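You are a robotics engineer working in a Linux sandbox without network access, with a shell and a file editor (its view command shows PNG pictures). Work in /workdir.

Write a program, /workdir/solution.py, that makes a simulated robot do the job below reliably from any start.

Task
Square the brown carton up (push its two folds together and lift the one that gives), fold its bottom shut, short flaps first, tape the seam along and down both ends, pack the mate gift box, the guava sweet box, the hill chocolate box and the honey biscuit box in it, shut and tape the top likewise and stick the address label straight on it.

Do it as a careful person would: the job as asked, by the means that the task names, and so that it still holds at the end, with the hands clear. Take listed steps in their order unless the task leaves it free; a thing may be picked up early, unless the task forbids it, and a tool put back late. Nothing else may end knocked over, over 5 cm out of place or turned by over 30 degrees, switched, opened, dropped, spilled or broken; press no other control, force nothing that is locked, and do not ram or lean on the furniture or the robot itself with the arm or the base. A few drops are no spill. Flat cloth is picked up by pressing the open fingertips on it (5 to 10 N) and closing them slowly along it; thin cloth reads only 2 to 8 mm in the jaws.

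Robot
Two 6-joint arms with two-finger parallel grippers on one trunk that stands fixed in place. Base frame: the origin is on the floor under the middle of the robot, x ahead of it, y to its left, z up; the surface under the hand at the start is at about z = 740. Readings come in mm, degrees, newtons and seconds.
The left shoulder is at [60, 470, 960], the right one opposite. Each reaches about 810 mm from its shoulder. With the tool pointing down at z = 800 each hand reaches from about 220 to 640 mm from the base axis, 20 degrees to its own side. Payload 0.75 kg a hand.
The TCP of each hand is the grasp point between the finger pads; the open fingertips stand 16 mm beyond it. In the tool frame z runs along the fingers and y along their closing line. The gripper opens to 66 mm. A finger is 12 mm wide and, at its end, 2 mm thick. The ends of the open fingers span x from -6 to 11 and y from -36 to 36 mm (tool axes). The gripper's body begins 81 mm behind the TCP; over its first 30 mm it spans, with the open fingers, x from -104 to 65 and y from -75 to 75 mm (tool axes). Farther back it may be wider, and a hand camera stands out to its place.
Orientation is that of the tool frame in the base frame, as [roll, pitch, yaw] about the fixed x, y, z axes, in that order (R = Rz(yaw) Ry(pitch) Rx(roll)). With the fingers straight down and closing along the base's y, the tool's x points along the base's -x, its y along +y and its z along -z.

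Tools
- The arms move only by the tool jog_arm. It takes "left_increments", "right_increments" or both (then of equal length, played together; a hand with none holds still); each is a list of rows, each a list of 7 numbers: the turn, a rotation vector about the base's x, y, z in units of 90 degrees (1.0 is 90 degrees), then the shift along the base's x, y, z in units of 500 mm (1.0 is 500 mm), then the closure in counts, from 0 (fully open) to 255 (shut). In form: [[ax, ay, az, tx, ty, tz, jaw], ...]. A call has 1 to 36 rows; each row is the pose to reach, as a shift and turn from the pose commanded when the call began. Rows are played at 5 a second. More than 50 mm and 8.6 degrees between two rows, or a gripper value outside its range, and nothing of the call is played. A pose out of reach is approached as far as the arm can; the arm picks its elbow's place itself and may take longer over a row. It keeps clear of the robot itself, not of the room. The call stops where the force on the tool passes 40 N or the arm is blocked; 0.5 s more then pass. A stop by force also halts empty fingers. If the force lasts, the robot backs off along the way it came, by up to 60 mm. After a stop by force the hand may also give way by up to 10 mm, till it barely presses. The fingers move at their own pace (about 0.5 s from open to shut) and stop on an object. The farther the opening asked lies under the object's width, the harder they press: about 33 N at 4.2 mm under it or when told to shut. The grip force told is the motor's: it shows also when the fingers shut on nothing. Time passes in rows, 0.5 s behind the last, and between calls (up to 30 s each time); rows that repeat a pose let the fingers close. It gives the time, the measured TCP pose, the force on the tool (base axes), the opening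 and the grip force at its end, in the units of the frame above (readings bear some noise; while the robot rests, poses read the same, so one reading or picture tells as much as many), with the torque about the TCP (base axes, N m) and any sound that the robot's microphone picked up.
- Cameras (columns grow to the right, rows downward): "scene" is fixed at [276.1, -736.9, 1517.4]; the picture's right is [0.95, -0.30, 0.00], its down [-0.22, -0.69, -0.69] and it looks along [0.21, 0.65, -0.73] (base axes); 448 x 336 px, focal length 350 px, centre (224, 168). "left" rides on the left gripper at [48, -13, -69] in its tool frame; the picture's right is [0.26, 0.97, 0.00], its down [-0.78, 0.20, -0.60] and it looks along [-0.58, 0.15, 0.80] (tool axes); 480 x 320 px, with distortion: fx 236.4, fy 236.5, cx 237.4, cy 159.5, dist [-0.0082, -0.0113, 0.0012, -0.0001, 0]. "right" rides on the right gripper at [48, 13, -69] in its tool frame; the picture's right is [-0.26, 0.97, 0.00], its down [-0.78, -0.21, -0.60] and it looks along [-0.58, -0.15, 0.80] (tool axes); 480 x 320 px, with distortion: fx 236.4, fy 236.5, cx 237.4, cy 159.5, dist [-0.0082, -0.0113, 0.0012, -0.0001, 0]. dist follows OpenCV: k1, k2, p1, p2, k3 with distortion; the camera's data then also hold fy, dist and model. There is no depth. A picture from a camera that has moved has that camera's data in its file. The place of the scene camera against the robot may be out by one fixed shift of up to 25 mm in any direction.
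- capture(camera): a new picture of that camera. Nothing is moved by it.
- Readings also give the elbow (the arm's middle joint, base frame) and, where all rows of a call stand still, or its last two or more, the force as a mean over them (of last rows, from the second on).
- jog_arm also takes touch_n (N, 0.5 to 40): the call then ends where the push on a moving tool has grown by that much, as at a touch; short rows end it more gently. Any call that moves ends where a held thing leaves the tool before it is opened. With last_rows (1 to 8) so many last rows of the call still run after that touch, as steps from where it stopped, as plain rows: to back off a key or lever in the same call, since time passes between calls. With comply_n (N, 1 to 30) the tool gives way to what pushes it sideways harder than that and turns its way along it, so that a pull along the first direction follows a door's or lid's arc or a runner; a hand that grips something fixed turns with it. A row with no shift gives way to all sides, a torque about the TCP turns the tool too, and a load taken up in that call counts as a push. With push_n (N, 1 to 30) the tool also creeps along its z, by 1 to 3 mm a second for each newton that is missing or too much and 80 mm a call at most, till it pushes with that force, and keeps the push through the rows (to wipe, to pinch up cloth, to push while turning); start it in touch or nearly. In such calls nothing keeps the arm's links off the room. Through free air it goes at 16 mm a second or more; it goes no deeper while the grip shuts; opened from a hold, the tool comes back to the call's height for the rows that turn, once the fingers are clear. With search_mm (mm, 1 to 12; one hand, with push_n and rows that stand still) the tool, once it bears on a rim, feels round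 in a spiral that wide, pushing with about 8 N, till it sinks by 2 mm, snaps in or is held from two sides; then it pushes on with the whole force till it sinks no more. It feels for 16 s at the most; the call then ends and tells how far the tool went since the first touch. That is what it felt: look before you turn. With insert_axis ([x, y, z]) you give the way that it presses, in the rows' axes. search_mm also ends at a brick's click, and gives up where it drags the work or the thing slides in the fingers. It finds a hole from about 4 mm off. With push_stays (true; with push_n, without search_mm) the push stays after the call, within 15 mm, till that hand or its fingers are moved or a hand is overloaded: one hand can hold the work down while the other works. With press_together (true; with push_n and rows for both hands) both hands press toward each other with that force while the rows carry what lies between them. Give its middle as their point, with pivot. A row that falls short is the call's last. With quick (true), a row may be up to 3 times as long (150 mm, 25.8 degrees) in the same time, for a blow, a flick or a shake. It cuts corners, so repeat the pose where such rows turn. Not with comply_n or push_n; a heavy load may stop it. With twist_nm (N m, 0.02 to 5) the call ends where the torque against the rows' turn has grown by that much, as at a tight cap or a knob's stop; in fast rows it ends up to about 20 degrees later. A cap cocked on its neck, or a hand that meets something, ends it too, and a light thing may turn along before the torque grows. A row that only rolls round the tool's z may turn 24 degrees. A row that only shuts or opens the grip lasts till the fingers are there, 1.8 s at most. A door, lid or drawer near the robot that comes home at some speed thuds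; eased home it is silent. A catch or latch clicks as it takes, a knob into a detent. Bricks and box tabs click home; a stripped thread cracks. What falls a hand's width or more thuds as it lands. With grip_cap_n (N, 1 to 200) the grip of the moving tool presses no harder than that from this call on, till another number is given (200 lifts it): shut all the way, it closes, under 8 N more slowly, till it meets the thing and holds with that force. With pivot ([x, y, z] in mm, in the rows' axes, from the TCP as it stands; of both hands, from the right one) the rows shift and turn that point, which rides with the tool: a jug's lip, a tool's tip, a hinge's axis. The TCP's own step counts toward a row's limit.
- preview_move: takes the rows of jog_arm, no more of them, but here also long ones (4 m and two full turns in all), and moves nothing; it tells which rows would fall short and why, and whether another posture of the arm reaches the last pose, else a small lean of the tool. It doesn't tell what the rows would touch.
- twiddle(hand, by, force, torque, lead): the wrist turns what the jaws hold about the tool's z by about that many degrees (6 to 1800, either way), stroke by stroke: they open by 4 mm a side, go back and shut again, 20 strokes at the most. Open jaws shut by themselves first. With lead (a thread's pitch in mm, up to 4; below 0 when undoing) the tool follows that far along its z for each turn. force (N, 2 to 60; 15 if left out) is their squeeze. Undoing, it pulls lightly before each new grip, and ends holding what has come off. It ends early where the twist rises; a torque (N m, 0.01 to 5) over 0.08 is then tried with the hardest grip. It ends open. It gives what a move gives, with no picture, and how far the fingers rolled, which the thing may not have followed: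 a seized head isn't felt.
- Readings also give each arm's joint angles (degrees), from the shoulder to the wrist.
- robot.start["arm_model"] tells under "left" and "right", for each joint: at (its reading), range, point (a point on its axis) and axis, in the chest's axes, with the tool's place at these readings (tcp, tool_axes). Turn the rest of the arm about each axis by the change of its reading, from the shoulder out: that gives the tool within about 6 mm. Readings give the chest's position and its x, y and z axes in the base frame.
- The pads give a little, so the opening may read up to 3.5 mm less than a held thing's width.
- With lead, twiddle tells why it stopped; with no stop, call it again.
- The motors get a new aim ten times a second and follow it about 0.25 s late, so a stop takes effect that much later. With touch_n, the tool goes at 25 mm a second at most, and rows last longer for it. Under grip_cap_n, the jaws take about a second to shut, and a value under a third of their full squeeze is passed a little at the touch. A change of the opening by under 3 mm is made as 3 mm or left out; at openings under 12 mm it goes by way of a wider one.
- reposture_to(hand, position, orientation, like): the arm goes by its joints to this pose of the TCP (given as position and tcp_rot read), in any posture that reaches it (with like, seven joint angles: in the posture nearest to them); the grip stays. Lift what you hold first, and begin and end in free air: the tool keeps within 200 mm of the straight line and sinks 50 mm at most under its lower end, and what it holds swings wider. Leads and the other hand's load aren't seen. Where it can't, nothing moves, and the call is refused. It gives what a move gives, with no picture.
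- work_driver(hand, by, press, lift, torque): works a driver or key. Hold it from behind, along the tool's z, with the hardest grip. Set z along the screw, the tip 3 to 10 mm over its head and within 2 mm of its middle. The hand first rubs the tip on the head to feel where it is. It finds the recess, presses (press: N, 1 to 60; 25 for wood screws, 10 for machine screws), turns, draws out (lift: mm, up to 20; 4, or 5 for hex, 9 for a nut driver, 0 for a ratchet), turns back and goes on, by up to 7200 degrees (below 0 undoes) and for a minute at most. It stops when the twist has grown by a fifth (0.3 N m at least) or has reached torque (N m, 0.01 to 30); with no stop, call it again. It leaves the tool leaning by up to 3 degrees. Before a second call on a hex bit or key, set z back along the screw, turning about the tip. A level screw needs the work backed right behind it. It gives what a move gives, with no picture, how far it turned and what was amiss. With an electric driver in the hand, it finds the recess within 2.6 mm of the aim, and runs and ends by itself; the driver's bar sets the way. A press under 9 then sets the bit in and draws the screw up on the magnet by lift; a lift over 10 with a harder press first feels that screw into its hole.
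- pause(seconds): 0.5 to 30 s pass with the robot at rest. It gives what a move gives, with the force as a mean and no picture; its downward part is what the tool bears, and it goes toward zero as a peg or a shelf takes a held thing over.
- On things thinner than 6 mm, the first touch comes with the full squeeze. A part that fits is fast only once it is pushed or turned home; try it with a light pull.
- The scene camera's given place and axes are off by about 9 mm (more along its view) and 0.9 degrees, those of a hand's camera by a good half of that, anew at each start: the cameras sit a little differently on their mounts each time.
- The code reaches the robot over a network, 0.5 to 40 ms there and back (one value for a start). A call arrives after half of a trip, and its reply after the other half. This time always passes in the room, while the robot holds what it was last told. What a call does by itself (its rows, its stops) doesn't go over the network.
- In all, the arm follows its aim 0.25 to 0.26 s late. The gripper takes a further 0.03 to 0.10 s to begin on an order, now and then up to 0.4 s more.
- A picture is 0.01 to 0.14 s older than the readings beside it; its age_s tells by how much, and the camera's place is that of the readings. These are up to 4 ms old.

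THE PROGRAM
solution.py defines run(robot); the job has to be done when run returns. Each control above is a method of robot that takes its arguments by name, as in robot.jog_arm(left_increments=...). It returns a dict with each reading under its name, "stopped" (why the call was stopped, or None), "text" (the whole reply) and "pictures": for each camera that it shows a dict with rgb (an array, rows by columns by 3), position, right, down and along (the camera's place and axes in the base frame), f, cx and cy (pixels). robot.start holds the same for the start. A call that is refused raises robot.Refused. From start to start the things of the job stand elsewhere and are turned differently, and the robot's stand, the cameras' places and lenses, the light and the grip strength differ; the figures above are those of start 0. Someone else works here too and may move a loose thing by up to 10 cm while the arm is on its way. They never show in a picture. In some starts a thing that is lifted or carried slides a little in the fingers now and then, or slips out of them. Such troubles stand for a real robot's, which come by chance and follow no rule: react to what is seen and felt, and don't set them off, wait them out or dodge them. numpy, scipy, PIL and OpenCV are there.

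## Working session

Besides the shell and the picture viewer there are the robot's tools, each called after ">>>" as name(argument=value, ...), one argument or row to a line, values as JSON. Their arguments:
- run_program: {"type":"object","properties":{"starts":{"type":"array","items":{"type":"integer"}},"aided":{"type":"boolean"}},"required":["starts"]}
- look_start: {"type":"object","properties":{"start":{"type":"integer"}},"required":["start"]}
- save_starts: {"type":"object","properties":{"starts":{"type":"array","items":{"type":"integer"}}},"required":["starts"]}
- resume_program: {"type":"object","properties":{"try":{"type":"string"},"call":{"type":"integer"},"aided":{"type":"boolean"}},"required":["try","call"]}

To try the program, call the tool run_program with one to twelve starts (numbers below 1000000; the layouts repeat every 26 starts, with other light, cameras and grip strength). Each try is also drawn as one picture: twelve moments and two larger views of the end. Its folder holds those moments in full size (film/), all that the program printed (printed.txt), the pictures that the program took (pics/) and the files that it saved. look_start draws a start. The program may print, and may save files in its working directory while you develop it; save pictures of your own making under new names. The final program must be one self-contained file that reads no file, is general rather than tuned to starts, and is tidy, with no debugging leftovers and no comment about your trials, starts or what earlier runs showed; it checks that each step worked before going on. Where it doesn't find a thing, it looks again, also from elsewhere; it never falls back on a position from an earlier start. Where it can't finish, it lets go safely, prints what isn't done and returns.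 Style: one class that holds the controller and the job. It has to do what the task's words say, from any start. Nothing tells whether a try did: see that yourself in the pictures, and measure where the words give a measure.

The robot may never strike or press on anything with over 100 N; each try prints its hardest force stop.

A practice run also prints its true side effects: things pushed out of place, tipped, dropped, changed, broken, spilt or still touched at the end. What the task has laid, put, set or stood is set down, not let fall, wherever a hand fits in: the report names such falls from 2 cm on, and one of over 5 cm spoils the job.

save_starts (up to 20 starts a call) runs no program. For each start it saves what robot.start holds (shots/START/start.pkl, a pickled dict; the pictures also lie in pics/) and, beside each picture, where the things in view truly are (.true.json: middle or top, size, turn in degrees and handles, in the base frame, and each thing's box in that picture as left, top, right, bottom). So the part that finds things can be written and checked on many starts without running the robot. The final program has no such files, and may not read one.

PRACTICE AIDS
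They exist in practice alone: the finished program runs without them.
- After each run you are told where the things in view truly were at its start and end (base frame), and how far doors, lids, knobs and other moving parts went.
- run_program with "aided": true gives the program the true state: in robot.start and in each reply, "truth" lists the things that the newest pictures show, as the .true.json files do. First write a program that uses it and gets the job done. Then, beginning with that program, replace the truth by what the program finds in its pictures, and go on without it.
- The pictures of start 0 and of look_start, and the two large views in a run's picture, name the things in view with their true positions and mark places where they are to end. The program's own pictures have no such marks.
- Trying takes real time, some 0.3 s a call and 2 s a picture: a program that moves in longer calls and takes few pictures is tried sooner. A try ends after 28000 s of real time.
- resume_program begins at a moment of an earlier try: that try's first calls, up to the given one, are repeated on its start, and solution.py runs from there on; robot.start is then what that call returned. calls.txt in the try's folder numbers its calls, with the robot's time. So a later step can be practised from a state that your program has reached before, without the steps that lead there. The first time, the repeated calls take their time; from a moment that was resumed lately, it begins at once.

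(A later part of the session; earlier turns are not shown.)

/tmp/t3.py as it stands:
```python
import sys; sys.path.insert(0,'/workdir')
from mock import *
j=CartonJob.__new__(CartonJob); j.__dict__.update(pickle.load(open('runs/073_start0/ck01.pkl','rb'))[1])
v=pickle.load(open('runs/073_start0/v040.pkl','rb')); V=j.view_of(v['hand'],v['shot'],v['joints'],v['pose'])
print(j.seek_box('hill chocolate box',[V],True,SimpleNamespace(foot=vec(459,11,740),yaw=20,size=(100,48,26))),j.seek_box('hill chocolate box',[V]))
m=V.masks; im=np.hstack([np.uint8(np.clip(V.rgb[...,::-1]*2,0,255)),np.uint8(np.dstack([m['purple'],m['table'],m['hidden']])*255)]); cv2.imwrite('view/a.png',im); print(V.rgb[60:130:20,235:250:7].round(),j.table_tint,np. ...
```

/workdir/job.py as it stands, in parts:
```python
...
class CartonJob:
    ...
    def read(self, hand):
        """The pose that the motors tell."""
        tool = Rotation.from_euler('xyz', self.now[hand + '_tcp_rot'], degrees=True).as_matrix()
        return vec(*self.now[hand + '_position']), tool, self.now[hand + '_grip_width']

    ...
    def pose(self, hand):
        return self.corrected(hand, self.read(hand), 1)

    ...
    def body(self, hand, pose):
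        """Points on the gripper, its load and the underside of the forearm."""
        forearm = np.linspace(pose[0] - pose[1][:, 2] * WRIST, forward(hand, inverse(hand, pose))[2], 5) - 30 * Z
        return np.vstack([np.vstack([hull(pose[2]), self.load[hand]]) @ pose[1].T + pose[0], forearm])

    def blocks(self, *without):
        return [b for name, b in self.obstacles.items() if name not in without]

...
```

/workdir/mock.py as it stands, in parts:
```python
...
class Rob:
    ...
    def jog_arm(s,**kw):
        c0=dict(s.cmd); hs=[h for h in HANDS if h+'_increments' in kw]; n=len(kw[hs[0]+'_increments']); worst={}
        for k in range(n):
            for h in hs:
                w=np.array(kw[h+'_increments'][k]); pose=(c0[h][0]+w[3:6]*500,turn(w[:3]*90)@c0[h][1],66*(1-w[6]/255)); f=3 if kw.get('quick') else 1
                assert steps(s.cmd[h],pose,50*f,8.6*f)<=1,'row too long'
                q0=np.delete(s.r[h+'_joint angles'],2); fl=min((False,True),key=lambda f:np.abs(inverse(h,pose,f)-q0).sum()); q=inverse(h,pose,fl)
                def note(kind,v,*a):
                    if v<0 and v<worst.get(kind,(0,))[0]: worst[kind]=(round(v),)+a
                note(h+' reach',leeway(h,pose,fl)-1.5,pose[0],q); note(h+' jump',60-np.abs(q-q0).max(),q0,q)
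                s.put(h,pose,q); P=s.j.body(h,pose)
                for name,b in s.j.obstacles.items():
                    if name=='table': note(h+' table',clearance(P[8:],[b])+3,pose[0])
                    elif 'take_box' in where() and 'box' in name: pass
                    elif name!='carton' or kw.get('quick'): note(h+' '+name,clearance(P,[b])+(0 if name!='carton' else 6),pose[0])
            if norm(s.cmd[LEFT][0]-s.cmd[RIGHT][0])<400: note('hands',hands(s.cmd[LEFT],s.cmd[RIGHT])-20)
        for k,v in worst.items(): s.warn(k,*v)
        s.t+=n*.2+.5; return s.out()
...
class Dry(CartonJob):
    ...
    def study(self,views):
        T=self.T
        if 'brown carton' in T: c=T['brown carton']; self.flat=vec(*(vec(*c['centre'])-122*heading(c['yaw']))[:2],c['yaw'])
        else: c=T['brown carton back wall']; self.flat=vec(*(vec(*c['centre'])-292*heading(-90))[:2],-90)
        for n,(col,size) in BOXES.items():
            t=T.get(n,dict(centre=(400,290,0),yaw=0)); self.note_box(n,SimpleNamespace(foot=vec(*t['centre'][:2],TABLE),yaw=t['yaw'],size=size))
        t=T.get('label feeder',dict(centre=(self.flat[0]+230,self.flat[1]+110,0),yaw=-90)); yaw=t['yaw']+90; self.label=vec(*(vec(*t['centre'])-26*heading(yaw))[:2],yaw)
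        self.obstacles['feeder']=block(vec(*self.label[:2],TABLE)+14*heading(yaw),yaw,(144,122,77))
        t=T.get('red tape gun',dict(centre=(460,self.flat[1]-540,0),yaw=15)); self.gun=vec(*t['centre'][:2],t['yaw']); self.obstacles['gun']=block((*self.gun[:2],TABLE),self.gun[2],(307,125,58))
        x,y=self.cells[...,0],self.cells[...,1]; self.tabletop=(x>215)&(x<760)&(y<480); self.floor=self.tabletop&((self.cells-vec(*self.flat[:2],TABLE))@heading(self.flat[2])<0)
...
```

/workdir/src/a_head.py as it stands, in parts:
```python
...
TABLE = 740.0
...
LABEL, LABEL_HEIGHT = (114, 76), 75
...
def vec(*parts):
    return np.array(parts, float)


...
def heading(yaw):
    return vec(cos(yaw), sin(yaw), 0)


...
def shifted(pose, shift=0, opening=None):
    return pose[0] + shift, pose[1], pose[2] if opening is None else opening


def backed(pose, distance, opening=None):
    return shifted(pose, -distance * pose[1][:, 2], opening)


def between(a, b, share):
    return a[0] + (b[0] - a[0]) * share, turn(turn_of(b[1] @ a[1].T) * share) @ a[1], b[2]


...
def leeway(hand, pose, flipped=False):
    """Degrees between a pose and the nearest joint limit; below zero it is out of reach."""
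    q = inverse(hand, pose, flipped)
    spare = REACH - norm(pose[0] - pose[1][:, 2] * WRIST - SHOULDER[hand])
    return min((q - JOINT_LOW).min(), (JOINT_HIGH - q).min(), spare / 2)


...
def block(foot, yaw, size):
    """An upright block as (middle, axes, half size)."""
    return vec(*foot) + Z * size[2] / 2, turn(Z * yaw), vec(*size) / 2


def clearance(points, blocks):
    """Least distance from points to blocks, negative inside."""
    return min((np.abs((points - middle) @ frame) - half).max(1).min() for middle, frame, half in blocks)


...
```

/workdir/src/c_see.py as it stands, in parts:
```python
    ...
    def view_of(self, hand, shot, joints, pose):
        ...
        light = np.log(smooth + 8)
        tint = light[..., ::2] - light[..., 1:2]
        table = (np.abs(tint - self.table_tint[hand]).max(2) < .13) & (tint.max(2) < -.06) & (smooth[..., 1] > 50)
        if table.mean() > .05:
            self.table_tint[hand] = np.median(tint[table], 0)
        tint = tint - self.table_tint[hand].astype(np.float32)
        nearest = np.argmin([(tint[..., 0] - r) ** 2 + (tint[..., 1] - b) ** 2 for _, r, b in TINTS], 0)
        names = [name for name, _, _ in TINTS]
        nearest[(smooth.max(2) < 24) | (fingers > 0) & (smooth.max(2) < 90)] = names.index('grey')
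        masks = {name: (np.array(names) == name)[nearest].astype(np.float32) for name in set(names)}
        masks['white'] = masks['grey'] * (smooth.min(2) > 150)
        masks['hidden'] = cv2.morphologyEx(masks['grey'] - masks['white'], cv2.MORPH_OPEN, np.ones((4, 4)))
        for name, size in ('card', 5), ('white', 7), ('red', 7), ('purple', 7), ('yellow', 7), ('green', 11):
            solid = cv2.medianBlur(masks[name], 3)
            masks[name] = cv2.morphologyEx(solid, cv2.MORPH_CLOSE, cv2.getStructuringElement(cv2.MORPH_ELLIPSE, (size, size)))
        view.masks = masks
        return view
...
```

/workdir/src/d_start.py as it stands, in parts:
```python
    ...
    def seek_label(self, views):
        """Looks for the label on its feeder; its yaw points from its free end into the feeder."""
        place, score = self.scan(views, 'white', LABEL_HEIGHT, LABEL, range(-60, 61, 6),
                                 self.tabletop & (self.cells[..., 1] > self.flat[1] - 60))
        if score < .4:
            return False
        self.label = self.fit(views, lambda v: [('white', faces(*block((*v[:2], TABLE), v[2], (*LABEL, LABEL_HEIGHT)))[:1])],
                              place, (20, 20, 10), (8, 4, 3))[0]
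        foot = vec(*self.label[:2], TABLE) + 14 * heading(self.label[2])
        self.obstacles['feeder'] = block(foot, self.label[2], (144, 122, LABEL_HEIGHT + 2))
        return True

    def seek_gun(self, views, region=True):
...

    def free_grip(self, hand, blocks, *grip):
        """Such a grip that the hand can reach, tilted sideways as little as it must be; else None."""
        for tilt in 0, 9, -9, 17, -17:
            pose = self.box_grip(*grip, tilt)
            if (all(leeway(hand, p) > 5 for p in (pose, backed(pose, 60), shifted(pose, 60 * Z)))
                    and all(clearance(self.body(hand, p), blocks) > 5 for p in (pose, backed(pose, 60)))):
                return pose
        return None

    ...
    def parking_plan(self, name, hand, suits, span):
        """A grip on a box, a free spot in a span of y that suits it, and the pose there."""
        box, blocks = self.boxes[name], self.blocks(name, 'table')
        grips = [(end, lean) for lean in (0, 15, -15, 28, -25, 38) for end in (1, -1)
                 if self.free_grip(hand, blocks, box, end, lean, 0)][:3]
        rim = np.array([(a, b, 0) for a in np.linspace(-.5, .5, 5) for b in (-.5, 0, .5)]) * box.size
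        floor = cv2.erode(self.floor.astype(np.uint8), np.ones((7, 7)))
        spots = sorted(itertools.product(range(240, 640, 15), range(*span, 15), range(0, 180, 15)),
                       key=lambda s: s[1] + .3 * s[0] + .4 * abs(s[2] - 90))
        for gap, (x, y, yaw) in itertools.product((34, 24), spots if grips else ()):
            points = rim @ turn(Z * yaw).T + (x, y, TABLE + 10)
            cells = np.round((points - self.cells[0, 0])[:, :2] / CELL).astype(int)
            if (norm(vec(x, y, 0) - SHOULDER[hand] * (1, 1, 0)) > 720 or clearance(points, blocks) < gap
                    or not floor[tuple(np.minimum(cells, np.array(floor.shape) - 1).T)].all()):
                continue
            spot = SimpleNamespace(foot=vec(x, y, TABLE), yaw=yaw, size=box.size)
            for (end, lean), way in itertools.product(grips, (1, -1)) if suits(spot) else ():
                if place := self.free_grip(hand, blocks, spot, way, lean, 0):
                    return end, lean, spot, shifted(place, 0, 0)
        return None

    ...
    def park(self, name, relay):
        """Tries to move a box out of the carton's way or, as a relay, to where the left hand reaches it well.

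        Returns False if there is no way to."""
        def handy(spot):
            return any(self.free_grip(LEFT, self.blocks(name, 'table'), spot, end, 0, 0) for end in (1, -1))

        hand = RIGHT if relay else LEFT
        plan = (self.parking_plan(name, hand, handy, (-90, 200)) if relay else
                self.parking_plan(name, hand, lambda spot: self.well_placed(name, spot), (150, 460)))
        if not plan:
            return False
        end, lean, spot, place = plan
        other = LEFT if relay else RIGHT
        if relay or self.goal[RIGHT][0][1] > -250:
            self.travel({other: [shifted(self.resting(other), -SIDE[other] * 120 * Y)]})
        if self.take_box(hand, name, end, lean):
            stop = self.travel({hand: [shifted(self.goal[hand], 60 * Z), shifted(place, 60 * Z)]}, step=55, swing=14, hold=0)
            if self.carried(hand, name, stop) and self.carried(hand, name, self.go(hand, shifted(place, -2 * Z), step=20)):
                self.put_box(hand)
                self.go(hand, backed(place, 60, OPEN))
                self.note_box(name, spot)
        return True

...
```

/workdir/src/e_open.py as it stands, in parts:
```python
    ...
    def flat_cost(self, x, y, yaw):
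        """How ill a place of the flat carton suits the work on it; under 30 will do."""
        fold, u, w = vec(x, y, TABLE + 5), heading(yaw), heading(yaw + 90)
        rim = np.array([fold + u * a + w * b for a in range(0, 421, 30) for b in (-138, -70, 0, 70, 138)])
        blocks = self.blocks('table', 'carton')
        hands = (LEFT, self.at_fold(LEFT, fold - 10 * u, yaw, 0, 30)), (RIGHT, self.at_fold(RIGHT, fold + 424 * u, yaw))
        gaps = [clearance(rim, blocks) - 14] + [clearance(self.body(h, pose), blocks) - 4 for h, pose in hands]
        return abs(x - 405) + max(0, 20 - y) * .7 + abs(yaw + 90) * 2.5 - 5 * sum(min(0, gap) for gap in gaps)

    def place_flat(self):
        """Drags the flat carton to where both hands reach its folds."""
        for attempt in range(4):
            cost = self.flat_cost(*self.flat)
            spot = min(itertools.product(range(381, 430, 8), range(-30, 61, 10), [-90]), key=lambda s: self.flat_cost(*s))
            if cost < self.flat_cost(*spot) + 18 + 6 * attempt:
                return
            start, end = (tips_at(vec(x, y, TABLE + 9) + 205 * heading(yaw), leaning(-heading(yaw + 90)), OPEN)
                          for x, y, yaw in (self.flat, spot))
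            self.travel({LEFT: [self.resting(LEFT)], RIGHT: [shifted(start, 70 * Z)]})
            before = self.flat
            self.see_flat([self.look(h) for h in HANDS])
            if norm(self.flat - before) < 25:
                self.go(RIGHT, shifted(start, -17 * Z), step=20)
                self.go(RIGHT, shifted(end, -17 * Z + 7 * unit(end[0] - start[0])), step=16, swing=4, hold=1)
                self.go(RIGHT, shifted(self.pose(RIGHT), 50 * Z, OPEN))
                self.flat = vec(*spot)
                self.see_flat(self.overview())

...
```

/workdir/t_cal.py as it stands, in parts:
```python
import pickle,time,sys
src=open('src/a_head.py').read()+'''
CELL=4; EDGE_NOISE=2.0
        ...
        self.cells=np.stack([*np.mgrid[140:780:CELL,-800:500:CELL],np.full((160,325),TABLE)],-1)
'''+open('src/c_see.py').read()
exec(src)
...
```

View /workdir/view/a.png

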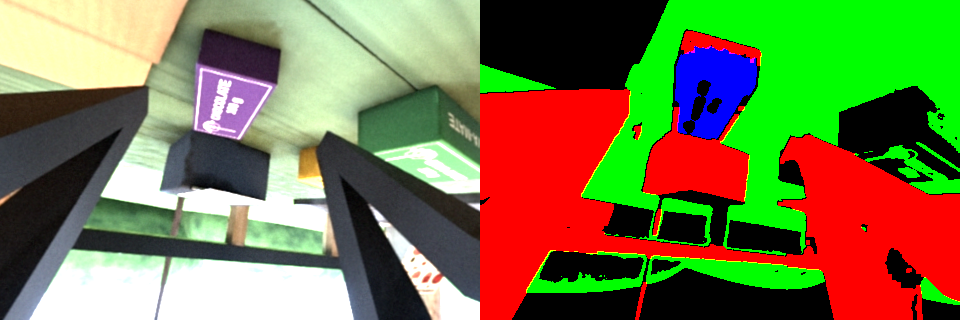

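```bash
cd /workdir; python3 - <<'E'
c=open('src/c_see.py').read()
c=c.replace("(smooth.max(2) < 24)","(smooth.max(2) < 13)")
open('src/c_see.py','w').write(c)
a=open('src/a_head.py').read()
a=a.replace('''def between(a, b''','''def raised(pose):
    return shifted(backed(pose, 25), 35 * Z)


def between(a, b''')
open('src/a_head.py','w').write(a)
d=open('src/d_start.py').read()
d=d.replace('''        foot = vec(*self.label[:2], TABLE) + 14 * heading(self.label[2])
        self.obstacles['feeder'] = block(foot, self.label[2], (144, 122, LABEL_HEIGHT + 2))
        return True
''','''        self.note_label()
        return True

    def note_label(self):
        foot, yaw = vec(*self.label[:2], TABLE), self.label[2]
        self.obstacles['feeder'] = block(foot + 26 * heading(yaw), yaw, (122, 120, LABEL_HEIGHT + 1))
        self.obstacles['label'] = block(foot + (LABEL_HEIGHT - 4) * Z, yaw, (*LABEL, 8))
''')
d=d.replace('''    def free_grip(self, hand, blocks, *grip):''','''    def free_grip(self, hand, blocks, *grip, tilts=(0, 9, -9, 17, -17)):''')
d=d.replace("for tilt in 0, 9, -9, 17, -17:","for tilt in tilts:")
d=d.replace("all(leeway(hand, p) > 5 for p in (pose, backed(pose, 60), shifted(pose, 60 * Z)))","all(leeway(hand, p) > 3 for p in (pose, backed(pose, 50), raised(pose)))")
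d=d.replace("all(clearance(self.body(hand, p), blocks) > 5 for p in (pose, backed(pose, 60)))","all(clearance(self.body(hand, p), blocks) > 4 for p in (pose, backed(pose, 50)))")
d=d.replace("self.free_grip(hand, blocks, spot, way, lean, 0):","self.free_grip(hand, blocks, spot, way, lean, 0, tilts=[0] if hand == LEFT else (0, 12, -12)):")
d=d.replace("[shifted(self.goal[hand], 60 * Z), shifted(place, 60 * Z)]","[raised(self.goal[hand]), raised(place)]")
d=d.replace("key=lambda s: s[1] + .3 * s[0] + .4 * abs(s[2] - 90))","key=lambda s: s[1] + .5 * abs(s[0] - 340) + .4 * abs(s[2] - 90))")
open('src/d_start.py','w').write(d)
e=open('src/e_open.py').read()
e=e.replace("rim = np.array([fold + u * a + w * b for a in range(0, 421, 30) for b in (-138, -70, 0, 70, 138)])","rim = np.array([fold + u * a + w * b + Z * z for a in range(0, 421, 30) for b in range(-138, 139, 46) for z in (0, 70)])")
e=e.replace("blocks = self.blocks('table', 'carton')","blocks = self.blocks('table', 'carton', 'stand')")
e=e.replace("return abs(x - 405) + max(0, 20 - y) * .7 + abs(yaw + 90) * 2.5","return abs(x - 395) * .7 + max(0, -y) * .6 + abs(yaw + 90) * 2.5")
e=e.replace("range(381, 430, 8), range(-30, 61, 10)","range(363, 430, 8), range(-50, 61, 10)")
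e=e.replace("How ill a place of the flat carton suits the work on it; under 30 will do.","How ill a place of the flat carton suits the work on it.")
open('src/e_open.py','w').write(e)
m=open('mock.py').read()
m=m.replace("self.obstacles['feeder']=block(vec(*self.label[:2],TABLE)+14*heading(yaw),yaw,(144,122,77))","self.note_label()")
m=m.replace("if name=='table': note(h+' table',clearance(P[8:],[b])+3,pose[0])","if name=='table': note(h+' table',clearance(P[8:],[b])+6,pose[0])")
open('mock.py','w').write(m)
E
sh build.sh; python3 /tmp/t3.py | head -1;  cat > mall.sh <<'E'
cd /workdir; seq 0 25 | xargs -P 2 -I{} sh -c 'python3 mock.py {} > /tmp/m{}.txt'
E
sh mall.sh; for i in $(seq 0 25); do grep -v "fold_long\|put_box\|right gun" /tmp/m$i.txt | cut -c1-130 | sed 's/t [0-9]* calls.*makeroo/mk/; s/; squareup.*//; s/, True//g; s/make_room:[0-9]*>//; s/, / /g; s/; placepla//' | tr '\n' ' ' | tr -s ' '; echo; done
```

```text
namespace(foot=array([461.,  12., 740.]), yaw=np.float64(21.076323600400503), size=(100, 48, 26)) None
start 0 [(270 315 75) (326 167 131) (375 255 120) (497 194 -89)] flat [395. 0. -90.] 0 mk 20+0 8+0 
start 1 park:868>take_box:827 left label -2 [479. 22. 785.] park:868>take_box:829 left label 0 [479. 22. 785.] park:869>travel:459 left feeder -8 [472. 28. 849.] park:869>travel:459 left label -4 [471. 29. 855.] [(330 300 90) (274 159 28) (510 195 90) (391 173 -62)] flat [395. -30. -90.] 18 mk 21+0 8+0 
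start 2 [(435 165 90) (345 165 90) (400 290 0) (525 150 90)] flat [395. 0. -90.] 0 mk 32+0 8+0 
start 3 [(525 165 90) (345 165 90) (345 300 90) (435 150 90)] flat [395. 0. -90.] 0 mk 42+1 9+0 
start 4 [(345 300 90) (300 165 90) (510 180 90) (406 173 -2)] flat [395. -40. -90.] 25 mk 31+0 8+0 
start 5 [(465 165 90) (477 296 -6) (345 150 15) (307 262 112)] flat [395. 20. -90.] 0 mk 20+0 7+0 
start 6 [(555 165 90) (345 165 90) (345 300 90) (456 152 101)] flat [363. 0. -90.] 22 mk 31+1 8+0 
start 7 [(345 315 90) (358 186 -2) (555 180 90) (465 150 90)] flat [395. 0. -90.] 0 mk 30+0 8+0 
start 8 park:870 left table -1 [270. 164. 772.] [(510 165 90) (387 151 157) (345 285 105) (270 165 90)] flat [363. 0. -90.] 79 mk 47+1 9+0 
start 9 [(495 270 90) (378 274 -16) (270 285 75) (369 173 -35)] flat [395. 0. -90.] 0 mk 21+1 8+0 
start 10 [(510 210 105) (387 202 169) (345 330 75) (270 210 90)] flat [395. 0. -90.] 0 mk 50+1 9+0 
start 11 [(345 390 90) (341 250 -101) (435 165 105) (518 261 -157)] flat [395. 40. -90.] 0 mk 20+0 8+0 
start 12 [(345 180 90) (299 292 13) (450 180 90) (495 317 56)] flat [395. 50. -90.] 8 square_up:987>pinch_folds:959 left mate gift box -1 [397. 38. 770.] mk 22+0 9+0 
start 13 [(600 270 105) (309 264 -138) (495 210 60) (434 314 -30)] flat [363. 60. -90.] 36 mk 21+1 8+0 
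start 14 [(435 315 90) (323 180 4) (345 300 90) (505 211 21)] flat [395. 0. -90.] 0 mk 23+0 8+0 
start 15 park:869>travel:459 left label 0 [504. 13. 845.] [(270 270 75) (400 290 0) (435 165 90) (345 150 90)] flat [395. 0. -90.] 0 mk 33+0 7+0 
start 16 [(247 227 -108) (417 314 -87) (315 360 90) (365 225 0)] flat [320. 57. -90.] 61 mk 10+0 0+0 
start 17 [(345 300 90) (315 165 90) (555 165 90) (446 164 9)] flat [363. 0. -90.] 22 mk 31+0 8+0 
start 18 park:869>travel:459 left label -4 [446. 134. 850.] [(360 285 75) (318 157 76) (510 225 90) (420 150 90)] flat [395. 0. -90.] 0 mk 33+1 8+0 
start 19 park:870 left table 0 [269. 195. 772.] [(465 165 75) (570 165 90) (373 202 66) (270 195 75)] flat [371. 0. -90.] 17 mk 30+0 8+0 
start 20 [(285 330 45) (326 238 -137) (405 150 165) (458 236 -9)] flat [395. 10. -90.] 0 mk 22+0 8+0 
start 21 [(600 270 90) (327 191 104) (345 330 90) (475 276 -139)] flat [395. 30. -90.] 2 mk 23+1 8+0 
start 22 park:869>travel:459 left label -2 [424. 48. 839.] [(330 315 75) (315 165 120) (525 180 75) (412 209 -40)] flat [395. 30. -90.] 95 mk 34+1 9+0 
start 23 [(315 180 15) (255 266 22) (375 315 75) (455 224 -26)] flat [379. 60. -90.] 24 mk 21+0 8+0 
start 24 [(570 285 90) (335 355 -62) (375 180 135) (459 270 76)] flat [395. 60. -90.] 0 mk 22+0 8+0 
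start 25 [(300 300 105) (315 165 105) (390 345 90) (425 213 172)] flat [395. 0. -90.] 0 mk 45+1 8+0 
```

```bash
cd /workdir; ls; wc -l src/*.py; cat solution.py; cat devrun.py
```

```text
__pycache__
build.sh
calib.py
calib2.py
calib3.py
calres.pkl
calres2.pkl
cam.py
colst.py
colst2.py
dev.py
devrun.py
dry.py
fric.py
fric2.py
fric3.py
job.py
kin.py
lg.py
mall.sh
mock.py
mont.py
pics
runs
sag.py
sag2.py
shots
solution.py
src
start0
t_cal.py
tr.py
view
vis.py
vv.py
vw.py
  266 src/a_head.py
  213 src/b_move.py
  157 src/c_see.py
  251 src/d_start.py
  158 src/e_open.py
  100 src/f_flaps.py
   14 src/z_tail.py
 1159 total
import sys; sys.path.insert(0,'/workdir')
from devrun import *
def run(robot): main(robot,last=4,watch=('swing_wall','square_up:\d+$','stand_up:\d+$'))
"""development wrapper: logging, checkpoints, resume"""
import sys,os,time,pickle,glob,traceback,re
sys.path.insert(0,'/workdir')
import numpy as np, cv2
import job
from job import *
np.set_printoptions(precision=1,suppress=True,linewidth=220)
LOG=open('log.txt','w')
def log(*a): print(*a,file=LOG,flush=True)
def say(*a): print(*a); log(*a)
class Link:
    def __init__(s,robot,n=0): s.r=robot; s.start=robot.start; s.Refused=robot.Refused; s.n=n; s.truth={}; s.wall={}; s.fresh={}; s.note(robot.start)
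    def note(s,r):
        s.fresh={t['name']:t for t in r.get('truth') or []}; s.truth.update(s.fresh)
    def __getattr__(s,name):
        def call(**kw):
            t=time.time(); r=getattr(s.r,name)(**kw); s.n+=1; s.wall[name]=s.wall.get(name,0)+time.time()-t; s.note(r); return r
        return call
    def brief(s):
        f=s.fresh; out=[]
        for k in ('brown carton','brown carton back wall'):
            if k in f: out.append('%s %s %s %s'%(k[13:] or 'front',f[k]['centre'],f[k].get('yaw',''),f[k].get('tilt','')))
        out+=['%s %.0f'%(''.join(w[0] for w in n.split()[2:]),t['now']) for n,t in sorted(f.items()) if 'now' in t]
        return ' '.join(out)
def where():
    return '>'.join('%s:%d'%(f.name,f.lineno) for f in traceback.extract_stack() if f.filename.endswith('job.py') and f.name not in('go','move','grip','send','run'))[-60:]
class Dev(CartonJob):
    watch=()
    def send(self,rows,**o):
        r=super().send(rows,**o); w=where()
        extra=[l for l in self.now['text'].split('\n') if not l.startswith(('left_','right_','chest','time_s','left joints','right joints','stops so far','truth'))]
        log('#%d t%.0f %s rows %d'%(self.robot.n,self.now['time_s'],w,max(map(len,rows.values()))),*['| %s tips %s lag %s F %s w %.1f q %s'%(h[0],self.tips(h),self.lag(h),self.force(h),self.read(h)[2],self.joints(h).round().astype(int)) for h in rows],[e[:150] for e in extra] or '')
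        if any(re.search(k,w) for k in self.watch): self.peek()
        elif self.robot.fresh and not w.startswith(('survey','make_room')): log('      T',self.robot.brief())
        return r
    def peek(self,cam='scene'):
        P=self.robot.capture(camera=cam)['pictures'][cam]; cv2.imwrite('p%03d.png'%self.robot.n,P['rgb'][...,::-1]); log('      P%d'%self.robot.n,self.robot.brief())
    def view_of(self,hand,shot,joints,pose):
        pickle.dump(dict(hand=hand,shot=shot,joints=joints,pose=pose,truth=self.robot.fresh,fault=self.fault,tint=dict(self.table_tint)),open('v%03d.pkl'%self.robot.n,'wb'))
        v=super().view_of(hand,shot,joints,pose); v.n=self.robot.n; log('#%d look'%v.n,hand,where(),self.robot.brief()); return v
    def fit(self,views,model,guess,*a,**k):
        r=super().fit(views,model,guess,*a,**k); log('   fit',where(),vec(*guess),'->',r[0],'sd',r[1],'agree %.2f'%r[2])
        for v in views:
            if not hasattr(v,'im'): v.im=cv2.resize(np.uint8(v.rgb[...,::-1]),None,fx=1.5,fy=1.5)
            if len(views)>2 and (len(guess)<7 and k.get('calibrate') or len(guess)==4): continue
            for c,F in model(r[0]): cv2.polylines(v.im,[np.int32(np.clip(q*1.5+.25,-3000,3000)*8) for q in self.project(v,F)],True,(255,255,0) if r[2]>.6 else (255,0,255),1,cv2.LINE_AA,3)
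            cv2.imwrite('f%03d.png'%v.n,v.im)
        return r
def startno(): return int(os.getcwd().split('start')[-1])
def main(robot,src=None,first=0,last=99,watch=(),cls=Dev,extra=None):
    """src: run whose checkpoint before step `first` is taken up"""
    link=Link(robot); j=cls(link); j.watch=watch
    if src is not None:
        n,state=pickle.load(open(glob.glob('/workdir/runs/%03d_start%d/ck%02d.pkl'%(src,startno(),first))[0],'rb')); j.__dict__.update(state); link.n=n; j.watch=watch
    t0=time.time(); steps=j.steps()
    def check(k):
        pickle.dump((link.n,{a:b for a,b in j.__dict__.items() if a!='robot'}|{'now':{a:b for a,b in j.now.items() if a not in('pictures','truth')}}),open('ck%02d.pkl'%k,'wb'))
    try:
        for k in range(first,min(last+1,len(steps))):
            check(k); say('== step %d %s: call %d, sim %.0f, wall %.0f'%(k,steps[k][0],link.n,j.now['time_s'],time.time()-t0)); steps[k][1]()
        check(k+1); say('== end: call %d, sim %.0f, wall %.0f'%(link.n,j.now['time_s'],time.time()-t0),{a:round(b) for a,b in link.wall.items()})
        if extra: extra(j)
    except Exception as e:
        say('FAILED at call',link.n,traceback.format_exc()[-700:])
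    return j
```

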